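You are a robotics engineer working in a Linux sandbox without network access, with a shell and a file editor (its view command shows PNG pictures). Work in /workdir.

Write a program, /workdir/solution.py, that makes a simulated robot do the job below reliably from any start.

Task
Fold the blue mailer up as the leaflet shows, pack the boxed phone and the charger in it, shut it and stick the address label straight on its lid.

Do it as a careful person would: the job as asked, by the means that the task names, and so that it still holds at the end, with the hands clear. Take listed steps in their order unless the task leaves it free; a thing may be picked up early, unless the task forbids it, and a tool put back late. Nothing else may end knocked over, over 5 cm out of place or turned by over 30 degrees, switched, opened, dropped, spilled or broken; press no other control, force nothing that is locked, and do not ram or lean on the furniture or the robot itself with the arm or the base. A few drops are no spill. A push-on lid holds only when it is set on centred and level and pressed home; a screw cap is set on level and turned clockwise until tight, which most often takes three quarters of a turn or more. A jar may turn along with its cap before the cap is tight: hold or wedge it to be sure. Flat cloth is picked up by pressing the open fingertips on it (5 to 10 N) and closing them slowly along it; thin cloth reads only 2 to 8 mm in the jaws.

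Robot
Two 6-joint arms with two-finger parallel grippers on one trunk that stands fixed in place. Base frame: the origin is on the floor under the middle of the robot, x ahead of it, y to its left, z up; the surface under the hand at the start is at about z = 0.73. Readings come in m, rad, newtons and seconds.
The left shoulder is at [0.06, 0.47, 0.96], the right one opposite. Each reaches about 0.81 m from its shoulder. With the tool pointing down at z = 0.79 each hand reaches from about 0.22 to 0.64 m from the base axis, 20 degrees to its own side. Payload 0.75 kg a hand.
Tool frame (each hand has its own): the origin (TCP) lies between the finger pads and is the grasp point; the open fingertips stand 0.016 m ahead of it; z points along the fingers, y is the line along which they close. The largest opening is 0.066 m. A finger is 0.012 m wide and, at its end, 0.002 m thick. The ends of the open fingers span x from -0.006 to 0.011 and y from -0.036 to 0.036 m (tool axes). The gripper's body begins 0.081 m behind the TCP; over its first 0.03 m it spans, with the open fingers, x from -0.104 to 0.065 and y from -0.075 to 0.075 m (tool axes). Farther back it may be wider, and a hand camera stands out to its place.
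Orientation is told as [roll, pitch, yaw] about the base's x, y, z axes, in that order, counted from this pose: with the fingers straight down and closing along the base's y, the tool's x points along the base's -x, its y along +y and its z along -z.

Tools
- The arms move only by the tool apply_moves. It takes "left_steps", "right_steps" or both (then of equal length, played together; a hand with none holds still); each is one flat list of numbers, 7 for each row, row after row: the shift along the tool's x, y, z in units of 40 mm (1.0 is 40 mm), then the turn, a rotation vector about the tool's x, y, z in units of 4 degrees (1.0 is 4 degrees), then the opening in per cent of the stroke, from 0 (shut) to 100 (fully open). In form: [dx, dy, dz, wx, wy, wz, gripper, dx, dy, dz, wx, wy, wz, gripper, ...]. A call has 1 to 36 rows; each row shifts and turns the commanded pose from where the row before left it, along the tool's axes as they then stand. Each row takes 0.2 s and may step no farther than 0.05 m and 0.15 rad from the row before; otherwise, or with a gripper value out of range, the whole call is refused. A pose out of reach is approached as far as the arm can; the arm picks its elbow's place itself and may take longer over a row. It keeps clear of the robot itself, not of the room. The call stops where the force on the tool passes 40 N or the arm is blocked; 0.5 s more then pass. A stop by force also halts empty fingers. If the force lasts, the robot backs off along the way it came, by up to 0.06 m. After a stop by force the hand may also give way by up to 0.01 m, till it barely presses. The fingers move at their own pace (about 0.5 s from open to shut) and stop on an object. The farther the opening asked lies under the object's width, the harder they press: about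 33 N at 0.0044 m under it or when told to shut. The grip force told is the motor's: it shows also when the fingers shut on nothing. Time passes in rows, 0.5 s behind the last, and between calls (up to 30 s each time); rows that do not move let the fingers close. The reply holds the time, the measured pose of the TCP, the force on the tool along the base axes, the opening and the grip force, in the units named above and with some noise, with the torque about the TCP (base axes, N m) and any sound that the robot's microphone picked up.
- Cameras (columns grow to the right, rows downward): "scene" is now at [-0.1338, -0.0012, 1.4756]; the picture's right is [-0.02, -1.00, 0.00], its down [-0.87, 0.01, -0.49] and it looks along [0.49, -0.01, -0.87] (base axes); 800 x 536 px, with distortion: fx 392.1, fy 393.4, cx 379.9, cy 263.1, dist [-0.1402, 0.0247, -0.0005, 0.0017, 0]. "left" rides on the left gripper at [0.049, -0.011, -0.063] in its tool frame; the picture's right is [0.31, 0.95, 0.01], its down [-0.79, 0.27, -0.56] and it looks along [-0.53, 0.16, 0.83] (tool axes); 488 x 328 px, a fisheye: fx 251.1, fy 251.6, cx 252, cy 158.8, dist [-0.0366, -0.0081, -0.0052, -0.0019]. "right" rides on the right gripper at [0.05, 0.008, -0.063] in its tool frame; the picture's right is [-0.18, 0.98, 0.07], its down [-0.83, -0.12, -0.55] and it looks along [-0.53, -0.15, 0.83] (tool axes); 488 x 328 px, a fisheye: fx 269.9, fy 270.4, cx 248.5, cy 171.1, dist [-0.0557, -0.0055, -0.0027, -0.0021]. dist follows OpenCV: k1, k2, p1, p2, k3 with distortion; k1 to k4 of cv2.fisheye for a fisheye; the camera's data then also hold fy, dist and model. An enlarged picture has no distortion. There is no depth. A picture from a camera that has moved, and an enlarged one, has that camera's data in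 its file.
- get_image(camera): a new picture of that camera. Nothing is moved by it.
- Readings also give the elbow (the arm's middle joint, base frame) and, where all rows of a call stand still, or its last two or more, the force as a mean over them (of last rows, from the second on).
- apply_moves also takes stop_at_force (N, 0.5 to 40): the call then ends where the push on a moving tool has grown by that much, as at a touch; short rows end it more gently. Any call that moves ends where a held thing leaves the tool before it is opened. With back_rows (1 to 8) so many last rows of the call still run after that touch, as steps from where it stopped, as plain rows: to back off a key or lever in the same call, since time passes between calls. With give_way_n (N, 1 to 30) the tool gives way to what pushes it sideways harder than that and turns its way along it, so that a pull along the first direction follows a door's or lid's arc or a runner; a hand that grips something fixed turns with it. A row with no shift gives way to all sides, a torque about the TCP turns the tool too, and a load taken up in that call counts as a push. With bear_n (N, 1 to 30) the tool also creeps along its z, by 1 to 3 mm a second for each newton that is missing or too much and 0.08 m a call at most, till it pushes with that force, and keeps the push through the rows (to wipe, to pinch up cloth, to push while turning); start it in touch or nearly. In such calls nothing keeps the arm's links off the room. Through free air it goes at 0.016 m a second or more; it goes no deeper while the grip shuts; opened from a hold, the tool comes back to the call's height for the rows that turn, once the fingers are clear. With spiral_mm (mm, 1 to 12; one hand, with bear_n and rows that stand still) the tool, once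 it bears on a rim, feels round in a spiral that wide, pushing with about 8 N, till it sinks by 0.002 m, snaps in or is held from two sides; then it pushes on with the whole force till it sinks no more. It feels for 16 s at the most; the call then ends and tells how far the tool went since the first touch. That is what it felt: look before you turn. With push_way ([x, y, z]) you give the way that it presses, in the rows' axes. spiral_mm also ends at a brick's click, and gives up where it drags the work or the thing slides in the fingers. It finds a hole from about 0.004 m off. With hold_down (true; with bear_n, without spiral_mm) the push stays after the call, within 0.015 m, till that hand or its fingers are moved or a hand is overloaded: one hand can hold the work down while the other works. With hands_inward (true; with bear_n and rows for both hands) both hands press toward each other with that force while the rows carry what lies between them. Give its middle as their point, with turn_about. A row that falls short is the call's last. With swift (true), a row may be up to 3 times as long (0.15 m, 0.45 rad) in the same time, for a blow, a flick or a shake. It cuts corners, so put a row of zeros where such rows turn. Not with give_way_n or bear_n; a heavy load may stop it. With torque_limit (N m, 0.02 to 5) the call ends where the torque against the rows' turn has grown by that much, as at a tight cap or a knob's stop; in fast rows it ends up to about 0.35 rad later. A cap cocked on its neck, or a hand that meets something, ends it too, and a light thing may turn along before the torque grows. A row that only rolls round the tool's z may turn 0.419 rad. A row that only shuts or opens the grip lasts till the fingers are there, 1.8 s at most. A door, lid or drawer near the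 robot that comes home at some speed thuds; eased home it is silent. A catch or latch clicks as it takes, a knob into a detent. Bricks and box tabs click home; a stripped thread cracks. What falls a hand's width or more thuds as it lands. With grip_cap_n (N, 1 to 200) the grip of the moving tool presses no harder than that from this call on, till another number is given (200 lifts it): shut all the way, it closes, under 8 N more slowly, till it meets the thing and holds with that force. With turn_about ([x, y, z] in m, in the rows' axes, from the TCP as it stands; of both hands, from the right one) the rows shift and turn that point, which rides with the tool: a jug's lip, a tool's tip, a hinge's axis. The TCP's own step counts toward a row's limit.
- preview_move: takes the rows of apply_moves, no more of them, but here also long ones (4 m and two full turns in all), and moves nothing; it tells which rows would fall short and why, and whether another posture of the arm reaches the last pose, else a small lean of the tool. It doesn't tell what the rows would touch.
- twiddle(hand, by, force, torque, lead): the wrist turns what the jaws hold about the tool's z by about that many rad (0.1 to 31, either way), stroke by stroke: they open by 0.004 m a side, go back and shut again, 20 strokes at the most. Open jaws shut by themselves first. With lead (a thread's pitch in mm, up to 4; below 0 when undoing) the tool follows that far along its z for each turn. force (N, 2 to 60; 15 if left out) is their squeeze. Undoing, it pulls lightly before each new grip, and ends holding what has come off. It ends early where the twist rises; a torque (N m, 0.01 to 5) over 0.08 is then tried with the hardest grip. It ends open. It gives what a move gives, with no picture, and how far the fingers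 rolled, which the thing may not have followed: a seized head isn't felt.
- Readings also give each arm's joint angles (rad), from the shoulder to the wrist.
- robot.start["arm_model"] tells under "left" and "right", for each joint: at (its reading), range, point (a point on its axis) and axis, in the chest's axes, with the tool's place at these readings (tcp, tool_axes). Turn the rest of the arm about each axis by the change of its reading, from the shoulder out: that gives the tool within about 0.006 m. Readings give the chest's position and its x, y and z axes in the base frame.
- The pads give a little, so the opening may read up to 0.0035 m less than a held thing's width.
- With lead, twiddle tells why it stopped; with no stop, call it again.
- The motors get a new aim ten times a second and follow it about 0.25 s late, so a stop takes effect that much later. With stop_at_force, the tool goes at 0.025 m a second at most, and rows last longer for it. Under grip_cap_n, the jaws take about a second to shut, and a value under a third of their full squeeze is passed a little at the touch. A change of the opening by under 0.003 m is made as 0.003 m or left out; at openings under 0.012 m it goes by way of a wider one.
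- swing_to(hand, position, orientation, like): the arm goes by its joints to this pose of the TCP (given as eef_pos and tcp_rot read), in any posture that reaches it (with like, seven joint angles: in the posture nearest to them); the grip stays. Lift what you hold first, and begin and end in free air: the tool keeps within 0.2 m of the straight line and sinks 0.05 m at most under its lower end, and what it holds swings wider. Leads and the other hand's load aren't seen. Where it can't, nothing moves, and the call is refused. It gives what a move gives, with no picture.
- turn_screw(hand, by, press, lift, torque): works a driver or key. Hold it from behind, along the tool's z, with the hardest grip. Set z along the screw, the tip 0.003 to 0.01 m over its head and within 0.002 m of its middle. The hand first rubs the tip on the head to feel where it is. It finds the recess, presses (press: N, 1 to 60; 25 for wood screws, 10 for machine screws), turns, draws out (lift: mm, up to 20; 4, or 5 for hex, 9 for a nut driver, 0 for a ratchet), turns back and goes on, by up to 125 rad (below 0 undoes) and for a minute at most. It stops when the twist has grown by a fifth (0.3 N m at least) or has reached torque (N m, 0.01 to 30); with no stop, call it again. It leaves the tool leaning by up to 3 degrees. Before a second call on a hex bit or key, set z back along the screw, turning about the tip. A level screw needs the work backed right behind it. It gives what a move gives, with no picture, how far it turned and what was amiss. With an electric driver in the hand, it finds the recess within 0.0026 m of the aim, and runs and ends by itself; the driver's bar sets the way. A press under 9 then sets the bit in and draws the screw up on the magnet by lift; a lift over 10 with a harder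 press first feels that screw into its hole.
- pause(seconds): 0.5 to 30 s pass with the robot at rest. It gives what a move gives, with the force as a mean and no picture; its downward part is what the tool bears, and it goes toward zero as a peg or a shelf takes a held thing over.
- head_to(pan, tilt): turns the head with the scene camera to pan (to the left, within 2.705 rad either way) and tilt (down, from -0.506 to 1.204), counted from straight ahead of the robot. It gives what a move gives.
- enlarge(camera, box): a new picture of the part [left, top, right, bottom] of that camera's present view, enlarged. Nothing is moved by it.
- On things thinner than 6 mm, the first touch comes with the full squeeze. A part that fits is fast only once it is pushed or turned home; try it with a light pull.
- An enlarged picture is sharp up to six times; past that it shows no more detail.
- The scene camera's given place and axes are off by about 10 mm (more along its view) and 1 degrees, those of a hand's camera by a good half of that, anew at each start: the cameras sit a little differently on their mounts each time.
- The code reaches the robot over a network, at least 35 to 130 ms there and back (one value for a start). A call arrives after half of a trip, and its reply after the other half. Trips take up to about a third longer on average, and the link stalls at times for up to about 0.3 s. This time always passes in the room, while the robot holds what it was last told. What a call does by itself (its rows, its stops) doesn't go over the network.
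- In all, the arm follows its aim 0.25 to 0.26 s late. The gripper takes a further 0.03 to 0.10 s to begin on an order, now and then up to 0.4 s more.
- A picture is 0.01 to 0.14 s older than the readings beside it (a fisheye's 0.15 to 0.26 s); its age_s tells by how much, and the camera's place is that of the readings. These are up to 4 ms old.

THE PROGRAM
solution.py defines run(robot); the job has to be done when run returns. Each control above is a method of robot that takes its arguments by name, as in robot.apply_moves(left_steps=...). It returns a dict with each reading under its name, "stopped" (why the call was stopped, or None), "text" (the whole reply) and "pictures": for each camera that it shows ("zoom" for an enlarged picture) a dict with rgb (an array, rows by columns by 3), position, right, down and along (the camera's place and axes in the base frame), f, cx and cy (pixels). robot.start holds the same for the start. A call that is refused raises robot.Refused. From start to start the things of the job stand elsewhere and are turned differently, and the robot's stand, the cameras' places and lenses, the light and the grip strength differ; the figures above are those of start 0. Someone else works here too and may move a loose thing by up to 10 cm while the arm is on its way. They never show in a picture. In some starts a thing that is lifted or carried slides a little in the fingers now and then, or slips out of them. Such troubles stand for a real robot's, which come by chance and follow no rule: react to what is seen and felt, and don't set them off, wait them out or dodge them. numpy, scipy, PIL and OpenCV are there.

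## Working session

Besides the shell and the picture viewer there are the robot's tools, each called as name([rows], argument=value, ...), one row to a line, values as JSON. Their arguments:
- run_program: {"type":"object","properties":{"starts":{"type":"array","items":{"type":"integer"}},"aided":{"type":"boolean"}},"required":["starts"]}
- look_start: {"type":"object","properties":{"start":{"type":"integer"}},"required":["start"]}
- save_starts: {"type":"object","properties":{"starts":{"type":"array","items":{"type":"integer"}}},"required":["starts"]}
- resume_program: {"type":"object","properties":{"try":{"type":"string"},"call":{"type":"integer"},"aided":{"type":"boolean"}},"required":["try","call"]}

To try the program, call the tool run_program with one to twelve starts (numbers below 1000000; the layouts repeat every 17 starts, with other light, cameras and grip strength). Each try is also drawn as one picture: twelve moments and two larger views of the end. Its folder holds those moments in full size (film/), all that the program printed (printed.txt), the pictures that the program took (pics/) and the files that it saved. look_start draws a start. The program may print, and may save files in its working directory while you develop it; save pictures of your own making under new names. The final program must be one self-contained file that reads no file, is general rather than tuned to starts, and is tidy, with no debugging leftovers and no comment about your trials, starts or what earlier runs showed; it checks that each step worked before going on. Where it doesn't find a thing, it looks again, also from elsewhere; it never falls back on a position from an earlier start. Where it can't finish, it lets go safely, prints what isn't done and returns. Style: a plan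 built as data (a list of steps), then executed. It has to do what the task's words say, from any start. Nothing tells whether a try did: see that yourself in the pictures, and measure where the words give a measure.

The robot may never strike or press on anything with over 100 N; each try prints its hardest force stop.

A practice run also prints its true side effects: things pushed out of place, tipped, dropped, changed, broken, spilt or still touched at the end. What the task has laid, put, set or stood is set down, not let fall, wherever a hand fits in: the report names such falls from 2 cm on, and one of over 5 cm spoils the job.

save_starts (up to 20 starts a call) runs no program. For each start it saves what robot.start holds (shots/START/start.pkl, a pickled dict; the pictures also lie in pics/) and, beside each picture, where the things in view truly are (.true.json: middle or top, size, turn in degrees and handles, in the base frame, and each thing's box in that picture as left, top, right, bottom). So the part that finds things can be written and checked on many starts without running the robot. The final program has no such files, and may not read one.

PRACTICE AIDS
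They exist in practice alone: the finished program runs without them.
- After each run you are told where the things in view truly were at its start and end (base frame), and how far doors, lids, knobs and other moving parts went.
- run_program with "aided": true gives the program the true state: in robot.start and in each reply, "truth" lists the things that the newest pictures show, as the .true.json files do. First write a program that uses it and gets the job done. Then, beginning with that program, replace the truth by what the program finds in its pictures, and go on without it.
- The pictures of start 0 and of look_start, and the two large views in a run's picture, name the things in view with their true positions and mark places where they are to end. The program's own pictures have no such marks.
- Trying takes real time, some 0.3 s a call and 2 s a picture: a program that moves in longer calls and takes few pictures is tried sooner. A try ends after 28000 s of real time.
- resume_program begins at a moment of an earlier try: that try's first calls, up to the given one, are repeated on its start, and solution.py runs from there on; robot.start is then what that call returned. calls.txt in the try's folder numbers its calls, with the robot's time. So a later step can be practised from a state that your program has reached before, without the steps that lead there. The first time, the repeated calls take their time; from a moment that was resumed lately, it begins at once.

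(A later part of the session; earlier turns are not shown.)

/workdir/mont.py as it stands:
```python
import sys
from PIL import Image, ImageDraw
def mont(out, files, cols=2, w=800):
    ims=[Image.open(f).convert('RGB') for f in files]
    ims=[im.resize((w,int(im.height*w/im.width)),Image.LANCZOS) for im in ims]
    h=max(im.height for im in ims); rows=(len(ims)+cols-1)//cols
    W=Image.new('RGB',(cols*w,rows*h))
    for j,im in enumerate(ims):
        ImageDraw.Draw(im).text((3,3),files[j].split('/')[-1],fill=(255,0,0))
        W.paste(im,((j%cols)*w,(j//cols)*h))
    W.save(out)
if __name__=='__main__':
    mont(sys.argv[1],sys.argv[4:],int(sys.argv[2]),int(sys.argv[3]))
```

```bash
cd /workdir && cat src/j_plan.py src/i_look.py
```

```text
class Rehearsal(Packer):
    """Goes through steps without moving, and notes where the hands and the card would be, in the mailer's frame."""

    def __init__(self, job, steps):
        super().__init__(copy.copy(job.body))
        self.body.arms = copy.deepcopy(job.body.arms)
        self.box, self.angles = flat_pose(0.34, 0, job.box[2, 3], 0), dict(job.angles)
        self.poses, self.points = {hand: [] for hand in HANDS}, [card_points(self.angles)]
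        for hand, arm in self.body.arms.items():
            arm.goal, arm.adrift = self.rest_aim(hand), False
            self.go(hand, arm.goal)
        self.move_mailer(self.box @ pose(p=mm(0, 1, 0)))
        for step in steps:
            step.action(self, *step.arguments)
            self.park_free_hands()
            self.angles.update(step.expected())
            self.points.append(card_points(self.angles))
        if self.angles["flap"] < 45:
            self.move_mailer(self.box @ pose(p=mm(0, 1, 0)))
        points = np.vstack(self.points)
        points = points[points[:, 2].argsort()]
        self.points = points[np.unique(np.round(points[:, :2] / 0.008), axis=0, return_index=True)[1]]

    def play(self, paths, **options):
        for aims in self.body.waypoints(paths, 0.03, 0):
            for hand, aim in zip(paths, aims):
                self.body.arms[hand].goal, self.body.arms[hand].opening = aim, aim.opening
                self.poses[hand].append(inv(self.box) @ aim.T)
                self.points.append(apply(self.poses[hand][-1], wireframe(hand_parts(hand, aim.opening), 5)))

    def wait(self, seconds):
        pass

    def gripped(self, hand, what, low=1, high=4):
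        return (low + high) / 2

    def miss(self, hand):
        return np.zeros(3)

    def pick(self, name):
        return 55

    def slipped(self, level):
        return 0

    def peel(self):
        return 109

    def straightened(self, frame, azimuth):
        return frame

    def label_on_lid(self):
        return None

    def margins(self, box, obstacles):
        """The room (about mm) that joints and obstacles would leave with the mailer at this pose."""
        margins = [1000 * block.clearance(apply(box, self.points)).min() - 5 for block in obstacles]
        above = self.points[self.points[:, 2] > 0.02]
        margins.append(1000 * PLATFORM.clearance(apply(box, above)).min() - 2)
        for hand, poses in self.poses.items():
            margins += joint_room(hand, box @ np.array(poses[::3]))
        return np.array(margins)


class Job(Looker):
    """Chooses where to work, and carries out and checks the steps."""

    def work_pose(self, rehearsal, box, angles, enough=6):
        """The mailer's pose, an unhindered push away from this one, that leaves the rehearsed steps most room."""
        def cost(T):
            lack = np.maximum(24 - rehearsal.margins(T, obstacles), 0)
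            return np.sqrt((lack ** 2).sum()) + 12 * abs(yaw_of(T)) + 30 * np.linalg.norm(T[:3, 3] - box[:3, 3])

        def unhindered(T):
            room = [min(block.clearance(apply(blend(box, T, s), card)).min() for block in obstacles[1:])
                    for s in np.linspace(0, 1, 8)]
            return min(room) > min(0.008, room[0] - 0.002)

        obstacles, card = [BACKDROP, self.things[LABEL], feeder_of(self.things[LABEL])], card_points(angles)
        best = np.array([0.35, 0.03, 0])
        for pitch, count in ((0.025, 4), (0.01, 2), (0.004, 1)):
            near = best + pitch * np.array(list(product(range(-count, count + 1), repeat=3))) * [1, 1, 5]
            poses = sorted([box] + [flat_pose(x, y, box[2, 3], yaw) for x, y, yaw in near], key=cost)
            goal = next(filter(unhindered, poses))
            best = np.array([*goal[:2, 3], yaw_of(goal)])
        room = [rehearsal.margins(T, obstacles).min() for T in (box, goal)]
        return box if room[0] > min(enough, room[1] - 4) else goal

    def make_room(self, steps):
        """Move the mailer to a good place for a whole stage, or again when it has drifted into a tight one."""
        for enough in (6 if steps in PLAN else -1, 1):
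            if "flap" in self.grips.values():
                return
            goal = self.work_pose(Rehearsal(self, steps), self.box, self.angles, enough)
            if goal is self.box:
                return
            self.move_mailer(goal)
            self.park_free_hands()
            self.see()

    def swept(self):
        """The points near the table that the card and the hands will pass in the course of the job."""
        ahead, points = copy.copy(self), []
        for steps in PLAN:
            rehearsal = Rehearsal(ahead, steps)
            goal = self.work_pose(rehearsal, ahead.box, ahead.angles)
            points += [apply(blend(ahead.box, goal, s), card_points(ahead.angles)) for s in np.linspace(0.2, 1, 5)]
            points.append(apply(goal, rehearsal.points))
            ahead.box, ahead.angles = goal, rehearsal.angles
        points = np.vstack(points)
        points = points[points[:, 2] < self.box[2, 3] + 0.03]
        return np.unique(np.round(points / 0.006) * 0.006 * [1, 1, 0], axis=0)

    def arrange(self, names, swept):
        """Slide the phone or the charger into easy reach and away from the points that will be swept."""
        def lack(name, shift):
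            thing, other = self.things[name], self.things[CHARGER if name == PHONE else PHONE].points() * level
            way = [thing._replace(T=pose(p=s * shift) @ thing.T) for s in np.linspace(0, 1, 6)]
            passing = [block.clearance(np.vstack([card, other, self.clutter]) * level).min() for block in way]
            (near, _, _), (far, left, _) = way[-1].points().min(0), way[-1].points().max(0)
            return np.maximum([0.014 - way[-1].clearance(swept * level).min(), 0.035 - way[-1].clearance(other).min(),
                               -way[-1]._replace(size=mm(40, 92, 0)).clearance(self.clutter).min(initial=1),
                               np.linalg.norm((way[-1].T[:3, 3] - shoulder("left")) * level) - 0.56,
                               3 * (min(0.006, passing[0] - 0.001) - min(passing)),
                               min(0.22 - near, -shift[0]), NEAREST - way[-1].T[0, 3],
                               min(far - 0.58, shift[0]), min(left - 0.46, shift[1])], 0).sum()

        card, level = apply(self.box, card_points(self.angles)), EX + EY
        shifts = [mm(x, y, 0) for x in range(-165, 166, 15) for y in range(-75, 256, 15)]
        for name in names:
            now = lack(name, np.zeros(3))
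            if now > 0.005:
                shift = min(shifts, key=lambda shift: lack(name, shift) + 0.05 * np.linalg.norm(shift))
                if lack(name, shift) < now - 0.004:
                    self.slide(name, self.things[name].T[:3, 3] + shift + 0.006 * unit(shift))
                    self.locate(name)

    def clear_table(self):
        for name in (LABEL, PHONE, CHARGER):
            self.locate(name)
        self.go("left", self.aside("left"))
        self.clutter = self.find_clutter()
        self.arrange(sorted((PHONE, CHARGER), key=lambda name: -self.things[name].T[1, 3]) * 2, self.swept())
        self.park_free_hands()
        self.see()

    def stand_clear(self):
        """Let go of everything safely and bring the hands to rest."""
        if self.box is None:
            return
        for _ in range(4):
            with suppress(Trouble):
                for hand in HANDS:
                    self.withdraw(hand)
                return self.park(**self.spins)
        raise Trouble("the hands can't be brought to rest")

    def withdraw(self, hand):
        T, width = self.body.arms[hand].goal.T, 1000 * self.body.reply[hand + "_grip_width"]
        if self.grips.get(hand) in (PHONE, CHARGER) and width > 30:
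            self.grips.pop(hand)
            self.go(hand, Aim(pose(p=(self.box[2, 3] + TIP + 0.004 - T[2, 3]) * EZ) @ T), step=5, stop_at_force=12)
        if not any(np.allclose(T, aim.T, atol=0.03) for aim in (self.rest_aim(hand), self.aside(hand))):
            self.release(hand, min(66, width + 14))

    def done(self, step, slack):
        if callable(step.goal):
            return step.goal(self, *step.arguments)
        return all(low - slack <= self.angles[name] <= high + slack for name, (low, _, high) in step.goal.items())

    def prepare(self, step):
        for _ in range(3):
            try:
                return step.action(self)
            except Trouble as trouble:
                print(f"{step.name}: {trouble}")
                self.stand_clear()
        raise Trouble("it didn't work in three tries")

    def carry_out(self, step, following):
        if not callable(step.goal) and self.done(step, 0):
            return
        for attempt in range(4):
            try:
                self.make_room([step] + following)
                step.action(self, *step.arguments)
                self.park_free_hands()
            except Trouble as trouble:
                print(f"{step.name}: {trouble}")
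                self.stand_clear()
            self.angles.update(step.expected())
            self.see(*step.expected())
            if self.done(step, attempt):
                return
        raise Trouble("it didn't work in four tries")


class Step(namedtuple("Step", "name action arguments goal")):
    """The goal is a check, or gives for some creases the least, the usual and the greatest angle afterwards."""

    def expected(self):
        return {} if callable(self.goal) else {name: usual for name, (_, usual, _) in self.goal.items()}


PREPARATION = [Step("find the mailer", Job.survey, (), {}),
               Step("find the things and make room", Job.clear_table, (), {})]

# The steps of one stage are done with the mailer in one place.
PLAN = [
    [Step("lift the edge of a wing", Job.prise_wing, (), {"left wing": (7, 11, 40)}),
     Step("raise the back wall", Job.raise_back, (), {"back": (44, 50, 100)})],
    [Step("crease the front wall", Job.crease_front, (), {"front": (8, 15, 100)}),
     Step("fold the front wall up", Job.fold_front, (), {"front": (81, 88, 105)}),
     Step("fold the back wall up", Job.fold_back, (), {"back": (70, 80, 100)}),
     *[Step(f"fold the {hand} {wall} ear in", action, (hand,), {f"{hand} {wall} ear": (78, 90, 115)})
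       for wall, action in (("back", Job.fold_back_ear), ("front", Job.fold_front_ear)) for hand in HANDS]],
    [Step("bend the lid back", Job.open_lid_wide, (), {"lid": (-55, -34, -26)})],
    *[[Step(f"crease the {hand} side wall", Job.crease_side, (hand,), {hand + " outer": (6, 11, 95)}),
       Step(f"raise the {hand} side wall", Job.raise_side, (hand,), {hand + " outer": (24, 40, 95)}),
       Step(f"roll and lock the {hand} side wall", Job.roll_side, (hand,),
            {hand + " outer": (85, 90, 95), hand + " inner": (174, 180, 186)})] for hand in HANDS[::-1]],
    [Step("pack the boxed phone", Job.pack, (PHONE, 3), Job.packed),
     Step("pack the charger", Job.pack, (CHARGER, 20), Job.packed)],
    [Step("fold the tuck flap", Job.fold_flap, (), {"lid": (-25, 0, 20), "flap": (62, 75, 110)}),
     *[Step(f"fold the {hand} wing", Job.fold_wing, (hand,), {hand + " wing": (84, 92, 120)}) for hand in HANDS[::-1]],
     Step("shut the lid", Job.shut_lid, (), Job.tucked),
     Step("stick the address label on", Job.lay_label, (), Job.labelled),
     Step("press the lid home", Job.press_home, (), Job.stays_shut)]]


def run(robot):
    job = Job(Body(robot))
    todo = [step.name for stage in [PREPARATION] + PLAN for step in stage]
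    try:
        for step in PREPARATION:
            job.prepare(step)
            todo.pop(0)
        for stage in PLAN:
            for number, step in enumerate(stage, 1):
                job.carry_out(step, stage[number:])
                todo.pop(0)
        print("The mailer is packed, shut and labelled.")
    except Trouble as trouble:
        print(f"Stopped: {trouble}. Not done: {'; '.join(todo)}.")
        with suppress(Trouble):
            job.stand_clear()


class Looker(Packer):
    """Finds the things in the pictures and checks what the hands have done."""

    VIEWPOINTS = [(50, 150, 170, 0, 10, 180), (70, 150, 115, 0, 25, 180), (20, 170, 110, 90, 5, 140),
                  (40, 140, 130, 180, 25, 100), (80, 150, 105, 0, 0, 80), (40, 150, 120, 180, 25, 30),
                  (0, 140, 110, 30, 30, 90), (0, 130, 120, 100, 15, 200)]

    def __init__(self, body):
        super().__init__(body)
        self.wide = self.other_blue = self.clutter = self.seen = self.label_when_shut = None

    def aside(self, hand):
        return Aim(pose(DOWN, (0.26, 0.42 * SIDE[hand], 0.99)))

    def zoom(self, middle, half):
        pixel = self.wide.project(middle)
        half = np.array([1, 0.67]) * half * self.wide.f[0] / np.linalg.norm(middle - self.wide.T[:3, 3])
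        pixel = np.clip(pixel, half, self.wide.size - half)
        return self.body.look("scene", [*pixel - half, *pixel + half])

    def sight_blank(self):
        """The flat blank's rough pose, and the head's picture of it with the rim that shows there."""
        for pan, tilt in ((0, 0.95), (0.25, 0.85), (-0.25, 0.85)):
            self.body.call("head_to", pan=pan, tilt=tilt)
            self.wide = self.body.look("scene")
            blank, share = find_blank(self.wide, 0.73)
            if share > 0.5:
                balance(self.body, self.wide, blank)
                view = self.zoom(apply(blank, mm(60, 0, 0)), 0.29)
                edges = match_blank(view, blank)
                if edges:
                    return blank, (view, edges)
        raise Trouble("the flat mailer isn't in sight")

    def survey(self):
        """Find the blank, and calibrate the arms and cameras on pictures of it."""
        body = self.body
        for hand in HANDS:
            body.swing(hand, self.aside(hand).T)
        blank, first = self.sight_blank()
        blank, sightings = calibrate(body, [first], blank)
        middle = flat_pose(np.clip(blank[0, 3], 0.3, 0.36), np.clip(blank[1, 3], -0.05, 0.05), blank[2, 3], 0)
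        for *tip, azimuth, tilt, spin in self.VIEWPOINTS:
            axes = lean(azimuth, tilt, spin)
            self.play({hand: [self.at(hand, tip, axes, 66, frame=middle)] for hand in HANDS}, rest=2)
            for hand in HANDS:
                body.arms[hand].learn_lag(body.reply)
                view = body.look(hand)
                balance(body, view, blank)
                sightings.append((view, match_blank(view, blank)))
        self.play({hand: [self.aside(hand)] for hand in HANDS})
        view = self.zoom(apply(blank, mm(60, 0, 0)), 0.29)
        blank, sightings = calibrate(body, sightings + [(view, match_blank(view, blank))], blank)
        cameras = [view.camera for view, _ in sightings]
        if cameras.count("scene") < 2 or min(map(cameras.count, HANDS)) < 5:
            raise Trouble("the pictures of the flat mailer don't agree")
        self.box, self.seen, self.wide.T = blank, mailer_state(blank, self.angles), body.camera_pose(self.wide)
        card = cv2.dilate(Shape(self.seen, blank[2, 3], self.wide).silhouette(), disc(3))
        self.other_blue = cv2.dilate(np.uint8(blue_mask(self.wide.rgb, 0.15) & (card == 0)), disc(2))

    def tracker(self):
        pixels = self.wide.project(apply(self.box, card_points(self.angles)))
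        view = self.zoom(self.wide.on_plane((pixels.min(0) + pixels.max(0)) / 2, self.box[2, 3])[0], 0.27)
        grid = np.stack(np.meshgrid(*(np.arange(0.5, size, 2) for size in view.size)), -1)
        other_blue = sample(self.other_blue, self.wide.project(apply(view.T, view.rays(grid))).reshape(grid.shape))
        other_blue = (cv2.resize(other_blue, tuple(view.size)) > 0) | cover(view, [self.things[PHONE].points()])
        contents = apply(self.box, cuboid((-35, 35), (-70, 70), (10, 62)))
        return Tracker(view, self.box[2, 3], view.hidden | cover(view, [PLATFORM_EDGE, contents]), other_blue)

    def known_angles(self, changed):
        """The tuck flap stays flat till it is folded, and a locked side wall keeps the walls and its ears square."""
        known = {"flap": 0} if self.angles["flap"] == 0 else {}
        for hand in HANDS:
            if self.angles[hand + " inner"] == 180 and hand + " inner" not in changed:
                known.update(dict.fromkeys(("front", "back", hand + " front ear", hand + " back ear"), 90))
        return known

    def see(self, *changed):
        """Find the mailer's pose and the angles of its creases anew."""
        known = self.known_angles(changed)
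        self.angles.update(known)
        for attempt in range(3):
            if attempt == 2:
                for hand in set(HANDS) - self.grips.keys():
                    self.go(hand, self.aside(hand))
            tracker, expected = self.tracker(), mailer_state(self.box, self.angles)
            state = tracker.fit(self.seen, expected, changed, known)
            self.box = flat_pose(*state[:2] / 1000, self.box[2, 3], np.radians(state[2]))
            if np.hypot(*(state - expected)[:2]) < 25 and tracker.misfit(state) < 0.035 + 0.02 * attempt:
                self.angles.update(zip(CREASES, state[3:]), **known)
                self.angles.update({hand + " inner": 180 for hand in HANDS if self.angles[hand + " outer"] > 82})
                self.seen = mailer_state(self.box, self.angles)
                return
        raise Trouble("the mailer doesn't look as it should")

    def recognise_near(self, view, name, thing, least=0.6):
        foot = flat_pose(*thing.T[:2, 3], self.box[2, 3], yaw_of(thing.T))
        return recognise(view, name, foot, (0.012, 0.012), 10, least)

    def locate(self, name):
        """Look for a thing beside the mailer: from the head, and failing that from the hand."""
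        hand, table = "right" if name == LABEL else "left", pose(p=self.box[2, 3] * EZ)
        area = table @ pose(p=(0.44, 0.27 * SIDE[hand], 0))
        self.go(hand, self.aside(hand))
        thing = recognise(self.zoom(area[:3, 3], 0.33), name, area, (0.25, 0.3), 90, 0.4)
        thing = thing and self.recognise_near(self.zoom(thing.T[:3, 3], 0.12), name, thing)
        for x, y in product((300, 470), range(130, 531, 80)):
            if not thing:
                self.go(hand, self.at(hand, (x, y, 190), lean(0, 0, 90), 66, frame=table), rest=2)
                area = table @ pose(p=mm(x - 20, (y - 30) * SIDE[hand], 0))
                thing = recognise(self.body.look(hand), name, area, (0.14, 0.08), 90)
        if not thing:
            raise Trouble(f"the {name} isn't in sight")
        self.things[name] = thing

    def find_clutter(self):
        """Points on the table's left part where other things show, and in the gaps between them."""
        view = self.zoom(np.array([0.44, 0.3, self.box[2, 3]]), 0.33)
        xs, ys = np.arange(0.25, 0.66, 0.002), np.arange(0.25, 0.56, 0.002)
        grid = np.stack(np.meshgrid(xs, ys, self.box[2, 3]), -1)[:, :, 0]
        pixels = view.project(grid)
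        shades = np.log(sample(cv2.GaussianBlur(view.rgb, (0, 0), 1), pixels) + 10)
        edges = cv2.morphologyEx(shades, cv2.MORPH_GRADIENT, disc(1)).max(2) > 0.11
        known = view.hidden | cover(view, [PLATFORM_EDGE, self.things[PHONE].points(), self.things[CHARGER].points(),
                                           apply(self.box, 1.05 * card_points(self.angles))])
        edges = edges & view.inside(pixels) & (sample(np.uint8(known), pixels) == 0)
        parts = ndimage.label(cv2.dilate(np.uint8(edges), disc(4)))[0] * edges
        edges = cv2.dilate(np.uint8(edges & (np.bincount(parts.ravel())[parts] > 40)), np.ones((25, 1)), anchor=(0, 24))
        edges = cv2.morphologyEx(np.pad(edges, 60), cv2.MORPH_CLOSE, np.ones((1, 61)))[60:-60, 60:-60]
        return grid[::3, ::3][edges[::3, ::3] > 0]

    def close_in(self, hand, name, far, near):
        """Bring the hand up to a thing and find it anew, as someone may have moved it meanwhile."""
        before = self.things[name]
        self.go(hand, far, near, rest=2, grip={hand: far.opening})
        view = self.zoom(before.T[:3, 3], 0.12) if name == LABEL else self.body.look(hand)
        thing = self.recognise_near(view, name, before, least=0.45)
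        if thing:
            self.things[name] = thing
        else:
            self.go(hand, far)
            self.locate(name)
            if np.abs(self.things[name].points() - before.points()).max() > 0.006:
                raise Trouble(f"the {name} has been moved")
            self.go(hand, far, near)
        return self.things[name]

    def shows(self, name, foot, reach, turn_range):
        """A thing's pose against the expected one, if the head sees it there, though maybe partly hidden."""
        view = self.zoom(apply(foot, LOOKS[name].height * EZ), 0.12)
        thing = recognise(view, name, foot, reach, turn_range, 0.56 if name == CHARGER else 0.42)
        return thing and thing._replace(T=inv(foot) @ thing.T)

    def slipped(self, level):
        """How far (mm) to the left of the mailer's middle the held phone hangs."""
        phone = self.shows(PHONE, self.box @ flat_pose(0, 0, level / 1000, np.pi / 2), (0.04, 0.015), 9)
        return 1000 * phone.T[0, 3] if phone else 0

    def packed(self, name, level):
        return bool(self.shows(name, self.box @ flat_pose(0, 0, level / 1000, np.pi / 2), (0.05, 0.02), 90))

    def tucked(self):
        """The front wall's cut edge shows all along only with the flap behind it."""
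        tracker = self.tracker()
        rim = apply(self.box, cuboid(range(-56, -47), [*range(-55, -14, 4), *range(15, 56, 4)], (60,)))
        shows = lookup(tracker.to_cut, tracker.view.project(rim)).reshape(9, -1).min(0) < 3
        if shows.mean() > 0.6 and self.angles["lid"] > 62:
            return True
        self.angles.update(flap=68)
        self.see("lid")
        return False

    def straightened(self, frame, azimuth):
        """Where to aim for the label to lie in this frame: it may sit askew in the fingers, and turns as it lands."""
        held = self.body.where("right") @ inv(self.on_label(np.eye(4), azimuth, 0).T)
        pinch, droop = mm(-30, -19, 0), turn(turn(EZ, 40)[:, 1], 8)
        label = self.shows(LABEL, held @ pose(droop, pinch - droop @ (pinch + FEEDER_HEIGHT * EZ)), (0.02, 0.02), 24)
        if not label:
            raise Trouble("the label isn't in the fingers")
        return frame @ inv(flat_pose(*label.T[:2, 3], 0, yaw_of(label.T) + np.radians(1.8)))

    def label_on_lid(self):
        return self.shows(LABEL, self.box @ self.LABEL_PLACE @ pose(p=-FEEDER_HEIGHT * EZ), (0.015, 0.04), 15)

    def labelled(self):
        label = self.label_on_lid()
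        return bool(label) and abs(yaw_of(label.T)) < np.radians(8)

    def stays_shut(self):
        """A lid that rises would carry the label away from where it showed under the pressing hand."""
        before, now = self.label_when_shut, self.label_on_lid()
        return bool(before and now) and abs(now.T[0, 3] - before.T[0, 3]) < 0.0015
```

View /workdir/runs/086_start109/film.png

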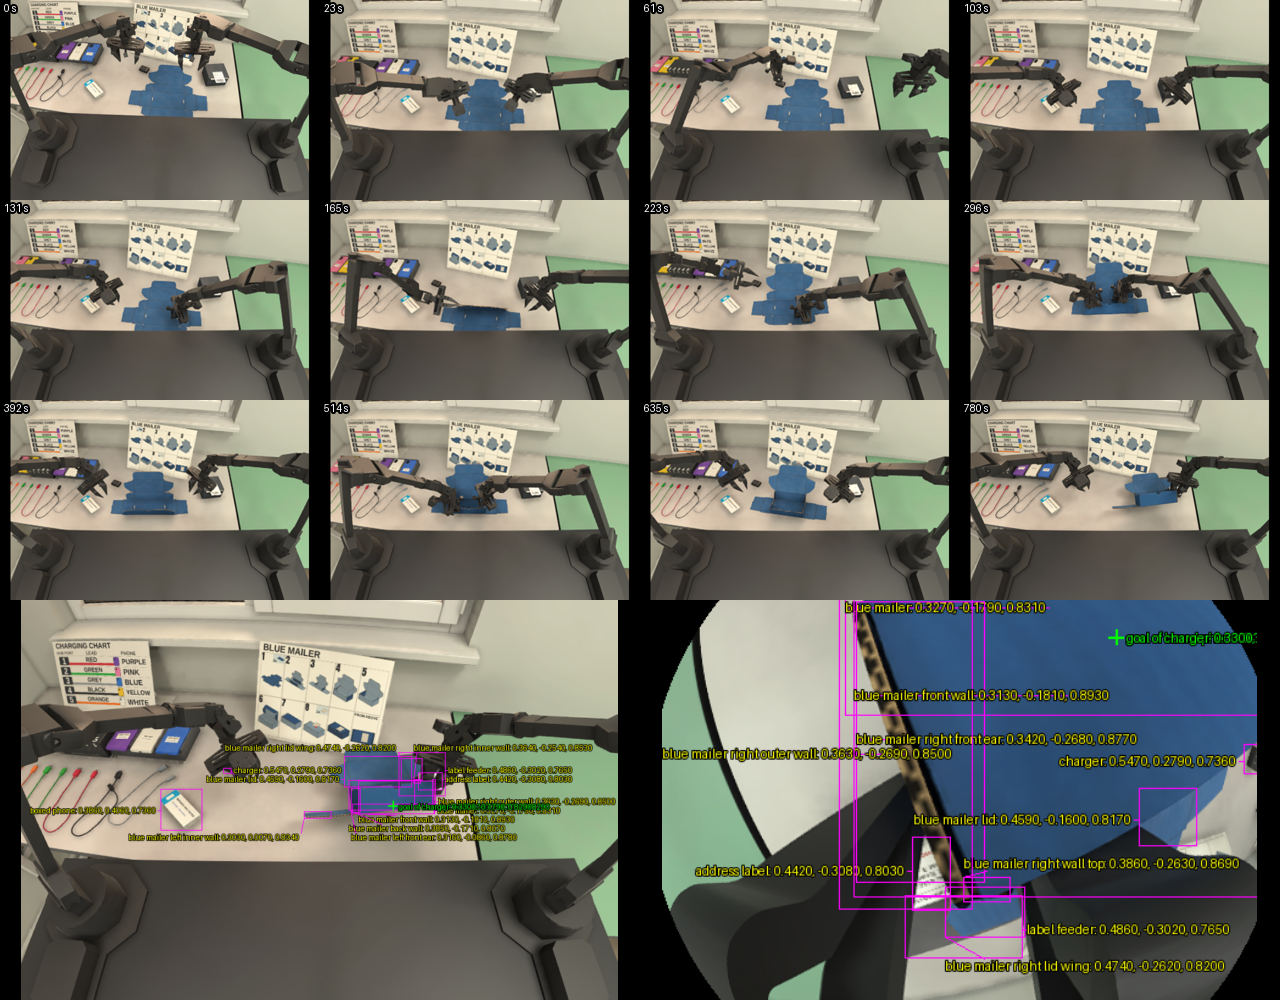

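```bash
cd /workdir && tail -45 runs/086_start109/calls.txt | cut -c1-200; ls runs/086_start109/pics | tail -20
```

```text
227 646.9 s apply_moves
228 648.2 s apply_moves
229 655.6 s apply_moves
230 659.0 s apply_moves
231 660.8 s apply_moves
232 662.7 s apply_moves
233 664.9 s apply_moves
234 667.8 s apply_moves
235 669.5 s apply_moves
236 670.9 s apply_moves
237 672.7 s apply_moves
238 680.2 s apply_moves
239 685.6 s apply_moves
240 688.4 s apply_moves
241 689.6 s apply_moves
242 690.3 s apply_moves
243 697.7 s apply_moves
244 698.5 s apply_moves
245 700.9 s apply_moves
246 703.6 s apply_moves
247 705.4 s apply_moves
248 707.1 s apply_moves
249 707.2 s enlarge
250 711.6 s apply_moves
251 713.4 s apply_moves
252 719.2 s apply_moves
253 725.1 s apply_moves
254 726.9 s apply_moves
255 727.0 s enlarge
256 731.8 s apply_moves
257 739.2 s apply_moves
258 740.8 s apply_moves
259 742.4 s apply_moves
260 743.9 s apply_moves
261 745.9 s apply_moves
262 747.7 s apply_moves
263 749.2 s apply_moves
264 751.5 s apply_moves
265 754.1 s apply_moves
266 754.1 s enlarge
267 758.2 s enlarge
268 765.4 s apply_moves
269 770.5 s apply_moves
270 770.6 s enlarge
271 779.6 s apply_moves
214_zoom.json
214_zoom.png
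226_zoom.json
226_zoom.png
234_zoom.json
234_zoom.png
257_zoom.json
257_zoom.png
266_zoom.json
266_zoom.png
292_zoom.json
292_zoom.png
298_zoom.json
298_zoom.png
310_zoom.json
310_zoom.png
311_zoom.json
311_zoom.png
314_zoom.json
314_zoom.png
```

```bash
cd /workdir && python3 mont.py /tmp/m.png 2 700 runs/086_start109/pics/292_zoom.png runs/086_start109/pics/298_zoom.png runs/086_start109/pics/310_zoom.png runs/086_start109/pics/314_zoom.png; cat build.sh; cat exp/truth.py; cat exp/all.py; cat exp/r.py
```

```text
#!/bin/bash
cd /workdir; cat src/*.py exp/dev.py "$@" > solution.py; python3 -m py_compile solution.py
def hands_now(job): return {h:(job.body.where(h),job.body.reply[h+'_grip_width']) for h in HANDS}
def true_thing(job,name):
    t=job.body.robot.truth[name]; s=np.array(t['size'])
    if name==LABEL: return Block(flat_pose(*t['centre'][:2],job.box[2,3]+FEEDER_HEIGHT,np.radians(t['yaw']+90)),mm(76,56,0))
    return Block(flat_pose(*t['centre'][:2],job.box[2,3]+s[2],np.radians(t['yaw'])),s)
def _tracker(job,_f=Looker.tracker):
    t=_f(job); fit=t.fit
    def f(before,expected,changed,known):
        x=fit(before,expected,changed,known); r=job.body.robot; B,A=true_state(job); a=dict(zip(CREASES,x[3:]))
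        dump(dict(view=small(t.view),box=job.box,angles=dict(job.angles),before=before,names=changed,B=B,A=A,hands=hands_now(job),unknown=np.packbits(t.card==0)),'see_%03d.pkl'%r.n)
        print('#%d SEE t%d m%.3f box(%.0f %.0f y%.1f)'%(r.n,job.body.reply['t'],t.misfit(x),*x[:3]),'' if B is None else 'err(%s %.1f)'%(ints(x[:2]-1000*B[:2,3]),x[2]-np.degrees(yaw_of(B))),
              ' '.join('%s%.0f'%(SHORT[n],a[n])+('/%.0f'%A[n] if n in A else '') for i,n in enumerate(CREASES) if n in changed or abs(x[3+i]-before[3+i])>3 or abs(a[n]-A.get(n,a[n]))>4),'|',changes(r))
        return x
    t.fit=f; return t
Looker.tracker=_tracker
_rec=recognise; _fo=find_outline; _fi=fit_outline; LAST={}
def find_outline(*a): r=_fo(*a); LAST['s']=r[1]; return r
def fit_outline(*a): r=_fi(*a); LAST['f']=r; return r
def recognise(view,name,*a):
    b=_rec(view,name,*a); r=LAST['robot']; T,sz,sh=LAST['f']; t=r.truth.get(name)
    dump(dict(view=small(view),name=name,args=a,truth=t),'rec_%03d.pkl'%r.n)
    print('#%d REC'%r.n,name[:5],view.camera,'yes' if b else 'NO','s%.2f sh%.2f'%(LAST['s'],sh),ints(T[:2,3]*1000),'y%.1f'%np.degrees(yaw_of(T)),
          'err(%s %.1f)'%(ints((T[:2,3]-t['centre'][:2])*1000),np.degrees(wrap(2*(yaw_of(T)-np.radians(t['yaw']+90*(name==LABEL))))/2)) if t else '','|',changes(r))
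    return b
_init=Spy.__init__
def _i(s,robot): _init(s,robot); LAST['robot']=s
Spy.__init__=_i
def main(robot):
    job=Job(Body(robot)); job.prepare(PREPARATION[0]); save(job,'cal'); print('CAL call',robot.n,job.box[:3,3]*1000,np.degrees(yaw_of(job.box)))
    job.prepare(PREPARATION[1]); steps(job)
SHOW={'shut_lid','hold_flap','bend'}; FOCUS[:]=[0,0,80,170]
def main(robot):
    job=resume(robot,'076_start21/ck_21.pkl'); robot.n=401; job.grips={}; job.body.reply=robot.start; job.spins=dict(left=180,right=180)
    for h in HANDS: job.body.resync(h); job.body.arms[h].opening=0.02
    job.park_free_hands(); job.angles.update(lid=53,flap=60); job.see('lid'); steps(job,21,23)
```

View /tmp/m.png

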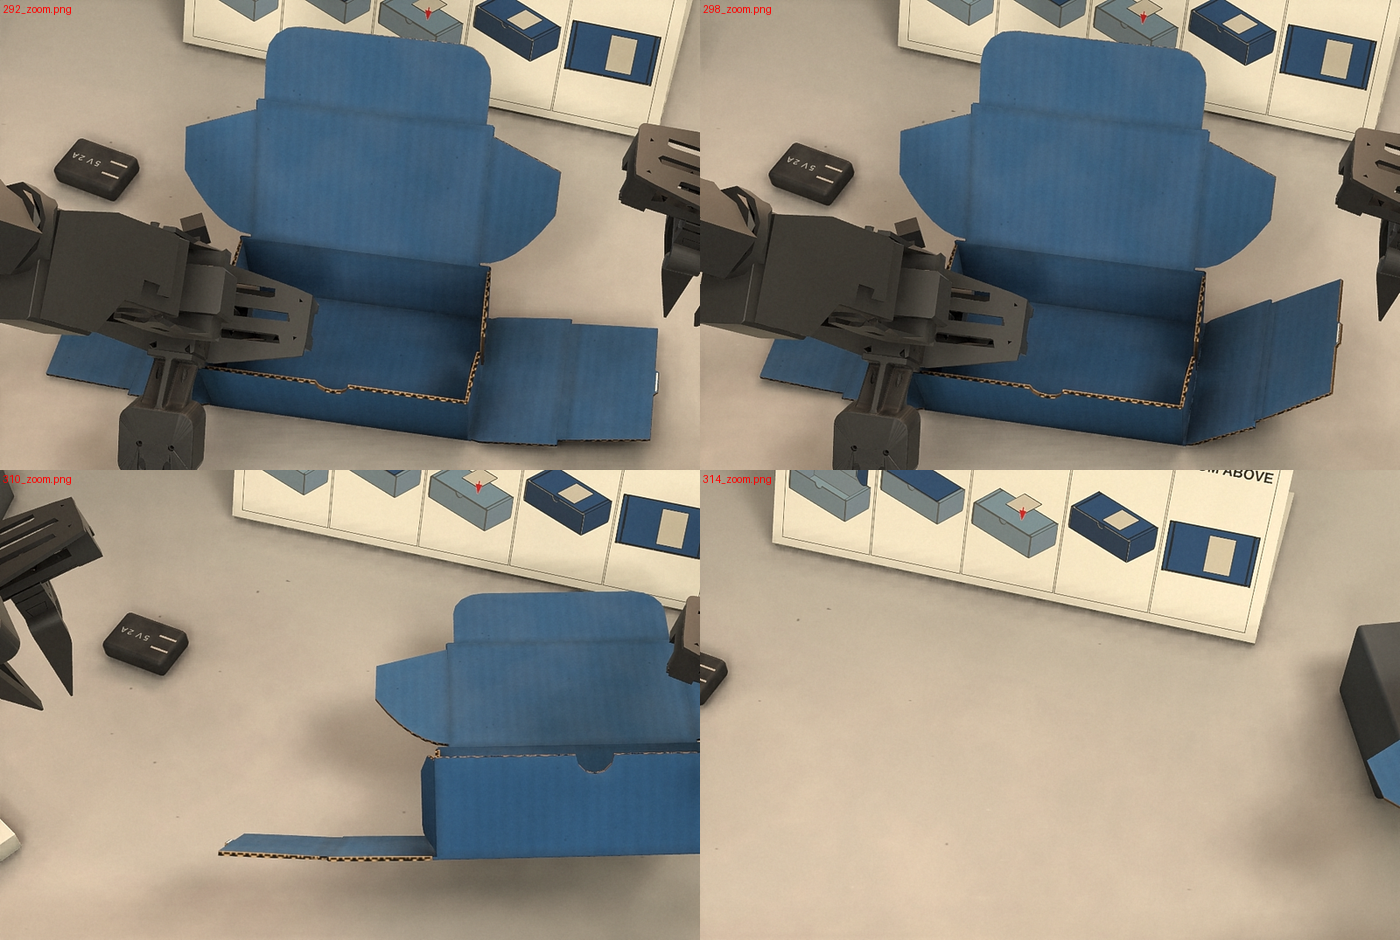

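```bash
cd /workdir && cp solution.py old/solution_086_final.py && cat exp/dev.py && cat > solution.py <<'EOF'
import numpy as np
def run(robot):
    s=robot.start
    print(s['text'][:1500])
    r=robot.enlarge(camera='scene',box=[380,130,560,250])
    for t in r.get('truth',[]): print(t)
    robot.get_image(camera='left'); robot.get_image(camera='right')
    robot.enlarge(camera='scene',box=[330,150,570,310])
EOF
```

```text
import pickle, sys, os, traceback, time
np.set_printoptions(suppress=True, linewidth=220, precision=1)
LONG={'front':'front wall','back':'back wall','lid':'lid','flap':'tuck flap'}; SHORT={'front':'F','back':'B','lid':'L','flap':'T'}
for _s in HANDS:
    for _a,_b,_c in (('front ear','front ear','fe'),('back ear','back ear','be'),('outer','outer wall','o'),('top','wall top','t'),('inner','inner wall','i'),('wing','lid wing','w')):
        LONG[_s+' '+_a]=_s+' '+_b; SHORT[_s+' '+_a]=_s[0]+_c
class Spy:
    def __init__(s,robot): s.r=robot; s.start=robot.start; s.Refused=robot.Refused; s.n=0; s.truth={}; s.fresh={}; s.shown={}; s.note(robot.start)
    def note(s,r):
        for t in r.get('truth') or []: s.truth[t['name']]=t; s.fresh[t['name']]=t
        f=s.fresh; m=f.get('blue mailer'); P='blue mailer '
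        if m and r.get('truth'):
            X=rot_z(np.radians(m['yaw']+90))[:,0]
            for par,ch,sg in (('back wall','back ear',1),('front wall','front ear',-1),('lid','lid wing',1)):
                for h in HANDS:
                    c=f.get(P+h+' '+ch)
                    if c and P+par not in f and (par!='lid' or P+'back wall' in f):
                        a=np.array(c['axis'])*SIDE[h]; a=np.degrees(np.arctan2(sg*a[2],a@X)); a=(a+90)%360-90
                        f[P+par]={'now':a-(f[P+'back wall']['now'] if par=='lid' else 0)}
    def __getattr__(s,name):
        def f(**k):
            s.n+=1
            if name not in('get_image','enlarge'): s.fresh={}
            r=getattr(s.r,name)(**k); s.note(r)
            if r.get('stopped'): print('   STOP',s.n,r['stopped'][:160])
            for line in r['text'].split('\n'):
                key=line.split(':')[0]
                if name not in('get_image','enlarge') and not key.startswith(('left_','right_','left joints','right joints','chest','head pan','stopped','stops so')) and key!='t': print('   TEXT',s.n,line[:200])
            return r
        return f
def true_angles(spy): return {n:spy.fresh['blue mailer '+l]['now'] for n,l in LONG.items() if 'blue mailer '+l in spy.fresh}
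def true_state(job):
    f=job.body.robot.fresh; P=[]; A=true_angles(job.body.robot); B=None
    for h in HANDS:
        t=A.pop(h+' top',None); i=A.pop(h+' inner',None)
        if t is not None and i is not None: A[h+' inner']=t+i
    for n in ('front','back','left outer','right outer'):
        t=f.get('blue mailer '+LONG[n])
        if t and 'pivot' in t: P.append((PANELS[n][1],t['pivot']))
    m=f.get('blue mailer')
    if m: P.append((np.zeros(3),m['centre']))
    if m or len(P)>1:
        yaw=np.radians(m['yaw']+90) if m else yaw_of(job.box); a,b=map(np.array,zip(*P))
        x=least_squares(lambda x:np.r_[(apply(flat_pose(x[0],x[1],0,x[2]),a)-b)[:,:2].ravel(),(x[2]-yaw)*(0.057 if m else 1e-4)],[0.3,0,yaw]).x
        B=flat_pose(x[0],x[1],job.box[2,3],x[2])
    return B,A
def changes(spy):
    out=''
    for n,a in true_angles(spy).items():
        if abs(a-spy.shown.get(n,0))>=1.5: spy.shown[n]=a; out+=' %s%.0f'%(SHORT[n],a+.01)
    for n,k in (('blue mailer','box'),(PHONE,'ph'),(CHARGER,'ch'),(LABEL,'lab'),('label feeder','feed')):
        m=spy.fresh.get(n)
        if m:
            v=np.array([*np.array(m['centre'])*1000,m['yaw']+90*(k in('box','lab')),m['tilt']])
            if np.abs(v-spy.shown.get(k,0)).max()>=2: spy.shown[k]=v; out+=' %s(%.0f %.0f %.0f y%.0f t%.0f)'%(k,*v)
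    return out
FINE=set(); EYES=[]; SHOW=set(); FOCUS=[20,0,50,200]
def ints(v): return ' '.join('%d'%round(x) for x in v)
def _trace(self,paths,step=30,_play=Hands.play,**o):
    f=sys._getframe(1)
    while f.f_code.co_name=='go': f=f.f_back
    if f.f_code.co_name in FINE and len(paths)==1:
        (h,path),=paths.items()
        for a in path: _trace(self,{h:[a]},step,**o)
        return
    try:
        _play(self,paths,step,**o)
        if f.f_code.co_name=='_trace' or f.f_code.co_name in SHOW: self.zoom(apply(self.box,mm(*FOCUS[:3])),FOCUS[3]/1000); [self.body.look(h) for h in EYES]
    finally:
        b=self.body; B=self.box if self.box is not None else np.eye(4); s=''
        for h in paths:
            a=paths[h][-1]; p=apply(inv(B)@b.where(h),a.at)*1000
            if f.f_code.co_name!='park': s+=' %s[%s] e[%s] F[%s] g%.1f'%(h[0].upper(),ints(p),ints(p-apply(inv(B)@a.T,a.at)*1000),ints(np.array(b.reply[h+'_force'])@B[:3,:3]),b.reply[h+'_grip_width']*1000)
        print('#%d %s%s |%s'%(b.robot.n,f.f_code.co_name,s,changes(b.robot)))
class _P(pickle.Pickler):
    def persistent_id(s,o):
        if isinstance(o,type) and globals().get(o.__name__) is o and o.__module__==Spy.__module__: return o.__name__
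class _U(pickle.Unpickler):
    def persistent_load(s,n): return globals()[n]
def dump(o,path):
    with open(path,'wb') as f: _P(f).dump(o)
def load(path): return _U(open(path,'rb')).load()
def small(v): v=copy.copy(v); v.rgb=v.rgb.astype(np.uint8); return v
def save(job,name):
    r=job.body.robot; job.body.robot=None; rep=job.body.reply; job.body.reply={k:v for k,v in rep.items() if k!='pictures'}
    w=job.wide; job.wide=copy.copy(w); job.wide.rgb=None
    dump((job,r.n,r.truth,r.shown),'ck_%s.pkl'%name); job.body.robot=r; job.wide=w; job.body.reply=rep
def resume(spy,path):
    job,spy.n,spy.truth,spy.shown=load('/workdir/runs/'+path); job.body.robot=spy; return job
STEPS=[(s,st[i+1:]) for st in PLAN for i,s in enumerate(st)]
def steps(job,first=0,last=99):
    for k,(s,rest) in list(enumerate(STEPS))[first:last+1]:
        save(job,k); print('STEP',k,s.name,'call',job.body.robot.n,'t',round(job.body.reply['t'])); job.carry_out(s,rest)
    save(job,k+1); print('END',k+1,'call',job.body.robot.n,'t',round(job.body.reply['t']))
def run(robot):
    sys.stdout=open('out.txt','w',buffering=1); Hands.play=_trace
    try: main(Spy(robot))
    except Exception: traceback.print_exc(file=sys.stdout)
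def dbg(job,*a):
    if type(job) is Job and type(job.body.robot) is Spy: print('   ',*a)
def state(job,tag=''):
    if type(job) is not Job or type(job.body.robot) is not Spy: return
    job.body.look('scene'); job.body.look('left'); job.body.look('right'); job.zoom(apply(job.box,mm(*FOCUS[:3])),FOCUS[3]/1000)
    print('   ',tag,' '.join('%s%.0f'%(SHORT[n],a) for n,a in true_angles(job.body.robot).items()))
```

resume_program(try="086_start109", call=259, aided=true)

```text
start 109: the program ran to its end; ended at 743 s after 4 calls; force stops 0; side effects: post box is still touched; post box left back ear is still touched; post box right inner is still touched; picture: runs/087_start109/film.png
truly, at the start (base frame, m): blue mailer middle [0.326, -0.028, 0.729], turned -94.0 degrees; boxed phone middle [0.386, 0.406, 0.736], turned -134.0 degrees; blue mailer inside top [0.33, -0.028, 0.73], turned -94.0 degrees; charger middle [0.543, 0.123, 0.736], turned 65.0 degrees; address label middle [0.442, -0.308, 0.803], turned -83.0 degrees; blue mailer left inner wall middle [0.338, 0.16, 0.729], turned to -0.0 degrees (shut 90.0, open 0.0); blue mailer left wall top middle [0.336, 0.128, 0.729], turned to -0.0 degrees (shut 90.0, open 0.0); blue mailer left back ear middle [0.413, 0.08, 0.729], turned to 0.0 degrees (shut 90.0, open 0.0); blue mailer left outer wall middle [0.334, 0.095, 0.729], turned to -0.0 degrees (shut 90.0, open 0.0); blue mailer right outer wall middle [0.319, -0.15, 0.729], turned to -0.0 degrees (shut 90.0, open 0.0); blue mailer right back ear middle [0.399, -0.145, 0.729], turned to 0.0 degrees (shut 90.0, open 0.0); blue mailer right wall top middle [0.317, -0.183, 0.729], turned to -0.0 degrees (shut 90.0, open 0.0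); blue mailer right front ear middle [0.24, -0.135, 0.729], turned to -0.0 degrees (shut 90.0, open 0.0); blue mailer left lid wing middle [0.493, 0.066, 0.729], turned to 0.0 degrees (shut 90.0, open 0.0); blue mailer back wall middle [0.407, -0.033, 0.729], turned to -0.0 degrees (shut 90.0, open 0.0); blue mailer right inner wall middle [0.315, -0.215, 0.729], turned to -0.0 degrees (shut 90.0, open 0.0)
truly, at the end (base frame, m): blue mailer middle [0.369, 0.065, 0.729], turned -99.0 degrees; boxed phone middle [0.386, 0.406, 0.736], turned -134.0 degrees; blue mailer inside top [0.373, 0.065, 0.73], turned -99.0 degrees; charger middle [0.547, 0.279, 0.736], turned 66.0 degrees; blue mailer right inner wall middle [0.357, -0.011, 0.76], turned to 65.3 degrees (shut 90.0, open 0.0); blue mailer right outer wall middle [0.354, -0.027, 0.759], turned to 89.0 degrees (shut 90.0, open 0.0); blue mailer right front ear middle [0.324, -0.019, 0.759], turned to 89.3 degrees (shut 90.0, open 0.0); blue mailer right wall top middle [0.355, -0.024, 0.788], turned to 95.9 degrees (shut 90.0, open 0.0); blue mailer left back ear middle [0.413, 0.15, 0.758], turned to 90.0 degrees (shut 90.0, open 0.0); blue mailer left front ear middle [0.352, 0.159, 0.759], turned to 90.6 degrees (shut 90.0, open 0.0); blue mailer left outer wall middle [0.388, 0.187, 0.729], turned to 0.8 degrees (shut 90.0, open 0.0); blue mailer left wall top middle [0.393, 0.219, 0.73], turned to 0.1 degrees (shut 90.0, open 0.0); blue mailer front wall middle [0.316, 0.074, 0.758], turned to 85.2 degrees (shut 90.0, open 0.0); blue mailer left inner wall middle [0.398, 0.251, 0.73], turned to -0.0 degrees (shut 90.0, open 0.0); blue mailer back wall middle [0.421, 0.057, 0.759], turned to 87.1 degrees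 (shut 90.0, open 0.0); blue mailer right lid wing middle [0.434, -0.049, 0.83], turned to 7.7 degrees (shut 90.0, open 0.0)
truly, parts that move: blue mailer left inner wall turns from 90 (shut) to 0 (open) degrees: -0 at the start, -0 to -0 on the way, -0 at the end; blue mailer left wall top turns from 90 (shut) to 0 (open) degrees: -0 at the start, -0 to 0.2 on the way, 0.1 at the end; blue mailer left back ear turns from 90 (shut) to 0 (open) degrees: 0 at the start, -7.1 to 166.2 on the way, 90 at the end; blue mailer left outer wall turns from 90 (shut) to 0 (open) degrees: -0 at the start, -0 to 1.1 on the way, 0.8 at the end; blue mailer right outer wall turns from 90 (shut) to 0 (open) degrees: -0 at the start, -0.1 to 90.5 on the way, 89 at the end; blue mailer right back ear turns from 90 (shut) to 0 (open) degrees: 0 at the start, -1.3 to 166.2 on the way, 89.3 at the end; blue mailer right wall top turns from 90 (shut) to 0 (open) degrees: -0 at the start, -0 to 95.9 on the way, 95.9 at the end; blue mailer right front ear turns from 90 (shut) to 0 (open) degrees: -0 at the start, -16.8 to 161.9 on the way, 89.3 at the end
 'yaw': 66.0, 'tilt': 0, 'foot_top_z': [0.727, 0.744]}
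{'name': 'address label', 'centre': [0.442, -0.308, 0.803], 'size': [0.056, 0.076, 0.0], 'yaw': -83.0, 'tilt': 0, 'foot_top_z': [0.802, 0.803]}
{'name': 'blue mailer right inner wall', 'centre': [0.357, -0.011, 0.76], 'handles': [[0.358, -0.004, 0.74]], 'moves': 'turns', 'axis': [-0.99, 0.15, 0.0], 'pivot': [0.355, -0.021, 0.787], 'now': 65.3, 'shut_open': [90.0, 0.0]}
{'name': 'blue mailer right outer wall', 'centre': [0.354, -0.027, 0.759], 'moves': 'turns', 'axis': [-0.99, 0.15, 0.0], 'pivot': [0.355, -0.027, 0.729], 'now': 89.0, 'shut_open': [90.0, 0.0]}
{'name': 'blue mailer right front ear', 'centre': [0.324, -0.019, 0.759], 'handles': [[0.341, -0.022, 0.756]], 'moves': 'turns', 'axis': [-0.08, 0.01, 1.0], 'pivot': [0.302, -0.015, 0.759], 'now': 89.4, 'shut_open': [90.0, 0.0]}
{'name': 'blue mailer right wall top', 'centre': [0.355, -0.024, 0.788], 'moves': 'turns', 'axis': [-0.99, 0.15, 0.0], 'pivot': [0.354, -0.028, 0.788], 'now': 95.9, 'shut_open': [90.0, 0.0]}
{'name': 'blue mailer left back ear', 'centre': [0.413, 0.15, 0.758], 'handles': [[0.396, 0.152, 0.755]], 'moves': 'turns', 'axis': [0.05, -0.01, 1.0], 'pivot': [0.435, 0.146, 0.759], 'now': 90.0, 'shut_open': [90.0, 0.0]}
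{'name': 'blue mailer left front ear', 'centre': [0.352, 0.159, 0.759], 'handles': [[0.369, 0.156, 0.756]], 'moves': 'turns', 'axis': [0.08, -0.01, -1.0], 'pivot': [0.329, 0.163, 0.759], 'now': 90.6, 'shut_open': [90.0, 0.0]}
{'name': 'blue mailer left outer wall', 'centre': [0.388, 0.187, 0.729], 'moves': 'turns', 'axis': [0.99, -0.15, 0.0], 'pivot': [0.383, 0.158, 0.729], 'now': 0.8, 'shut_open': [90.0, 0.0]}
{'name': 'blue mailer right back ear', 'centre': [0.385, -0.028, 0.758], 'handles': [[0.368, -0.026, 0.755]], 'moves': 'turns', 'axis': [-0.05, 0.01, -1.0], 'pivot': [0.407, -0.032, 0.759], 'now': 89.3, 'shut_open': [90.0, 0.0]}
{'name': 'blue mailer left wall top', 'centre': [0.393, 0.219, 0.73], 'moves': 'turns', 'axis': [0.99, -0.15, 0.0], 'pivot': [0.393, 0.216, 0.73], 'now': 0.1, 'shut_open': [90.0, 0.0]}
{'name': 'blue mailer front wall', 'centre': [0.316, 0.074, 0.758], 'moves': 'turns', 'axis': [0.15, 0.99, 0.0], 'pivot': [0.318, 0.073, 0.729], 'now': 85.2, 'shut_open': [90.0, 0.0]}
{'name': 'blue mailer left inner wall', 'centre': [0.398, 0.251, 0.73], 'handles': [[0.401, 0.272, 0.731]], 'moves': 'turns', 'axis': [0.99, -0.15, 0.0], 'pivot': [0.394, 0.223, 0.73], 'now': -0.0, 'shut_open': [90.0, 0.0]}
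```

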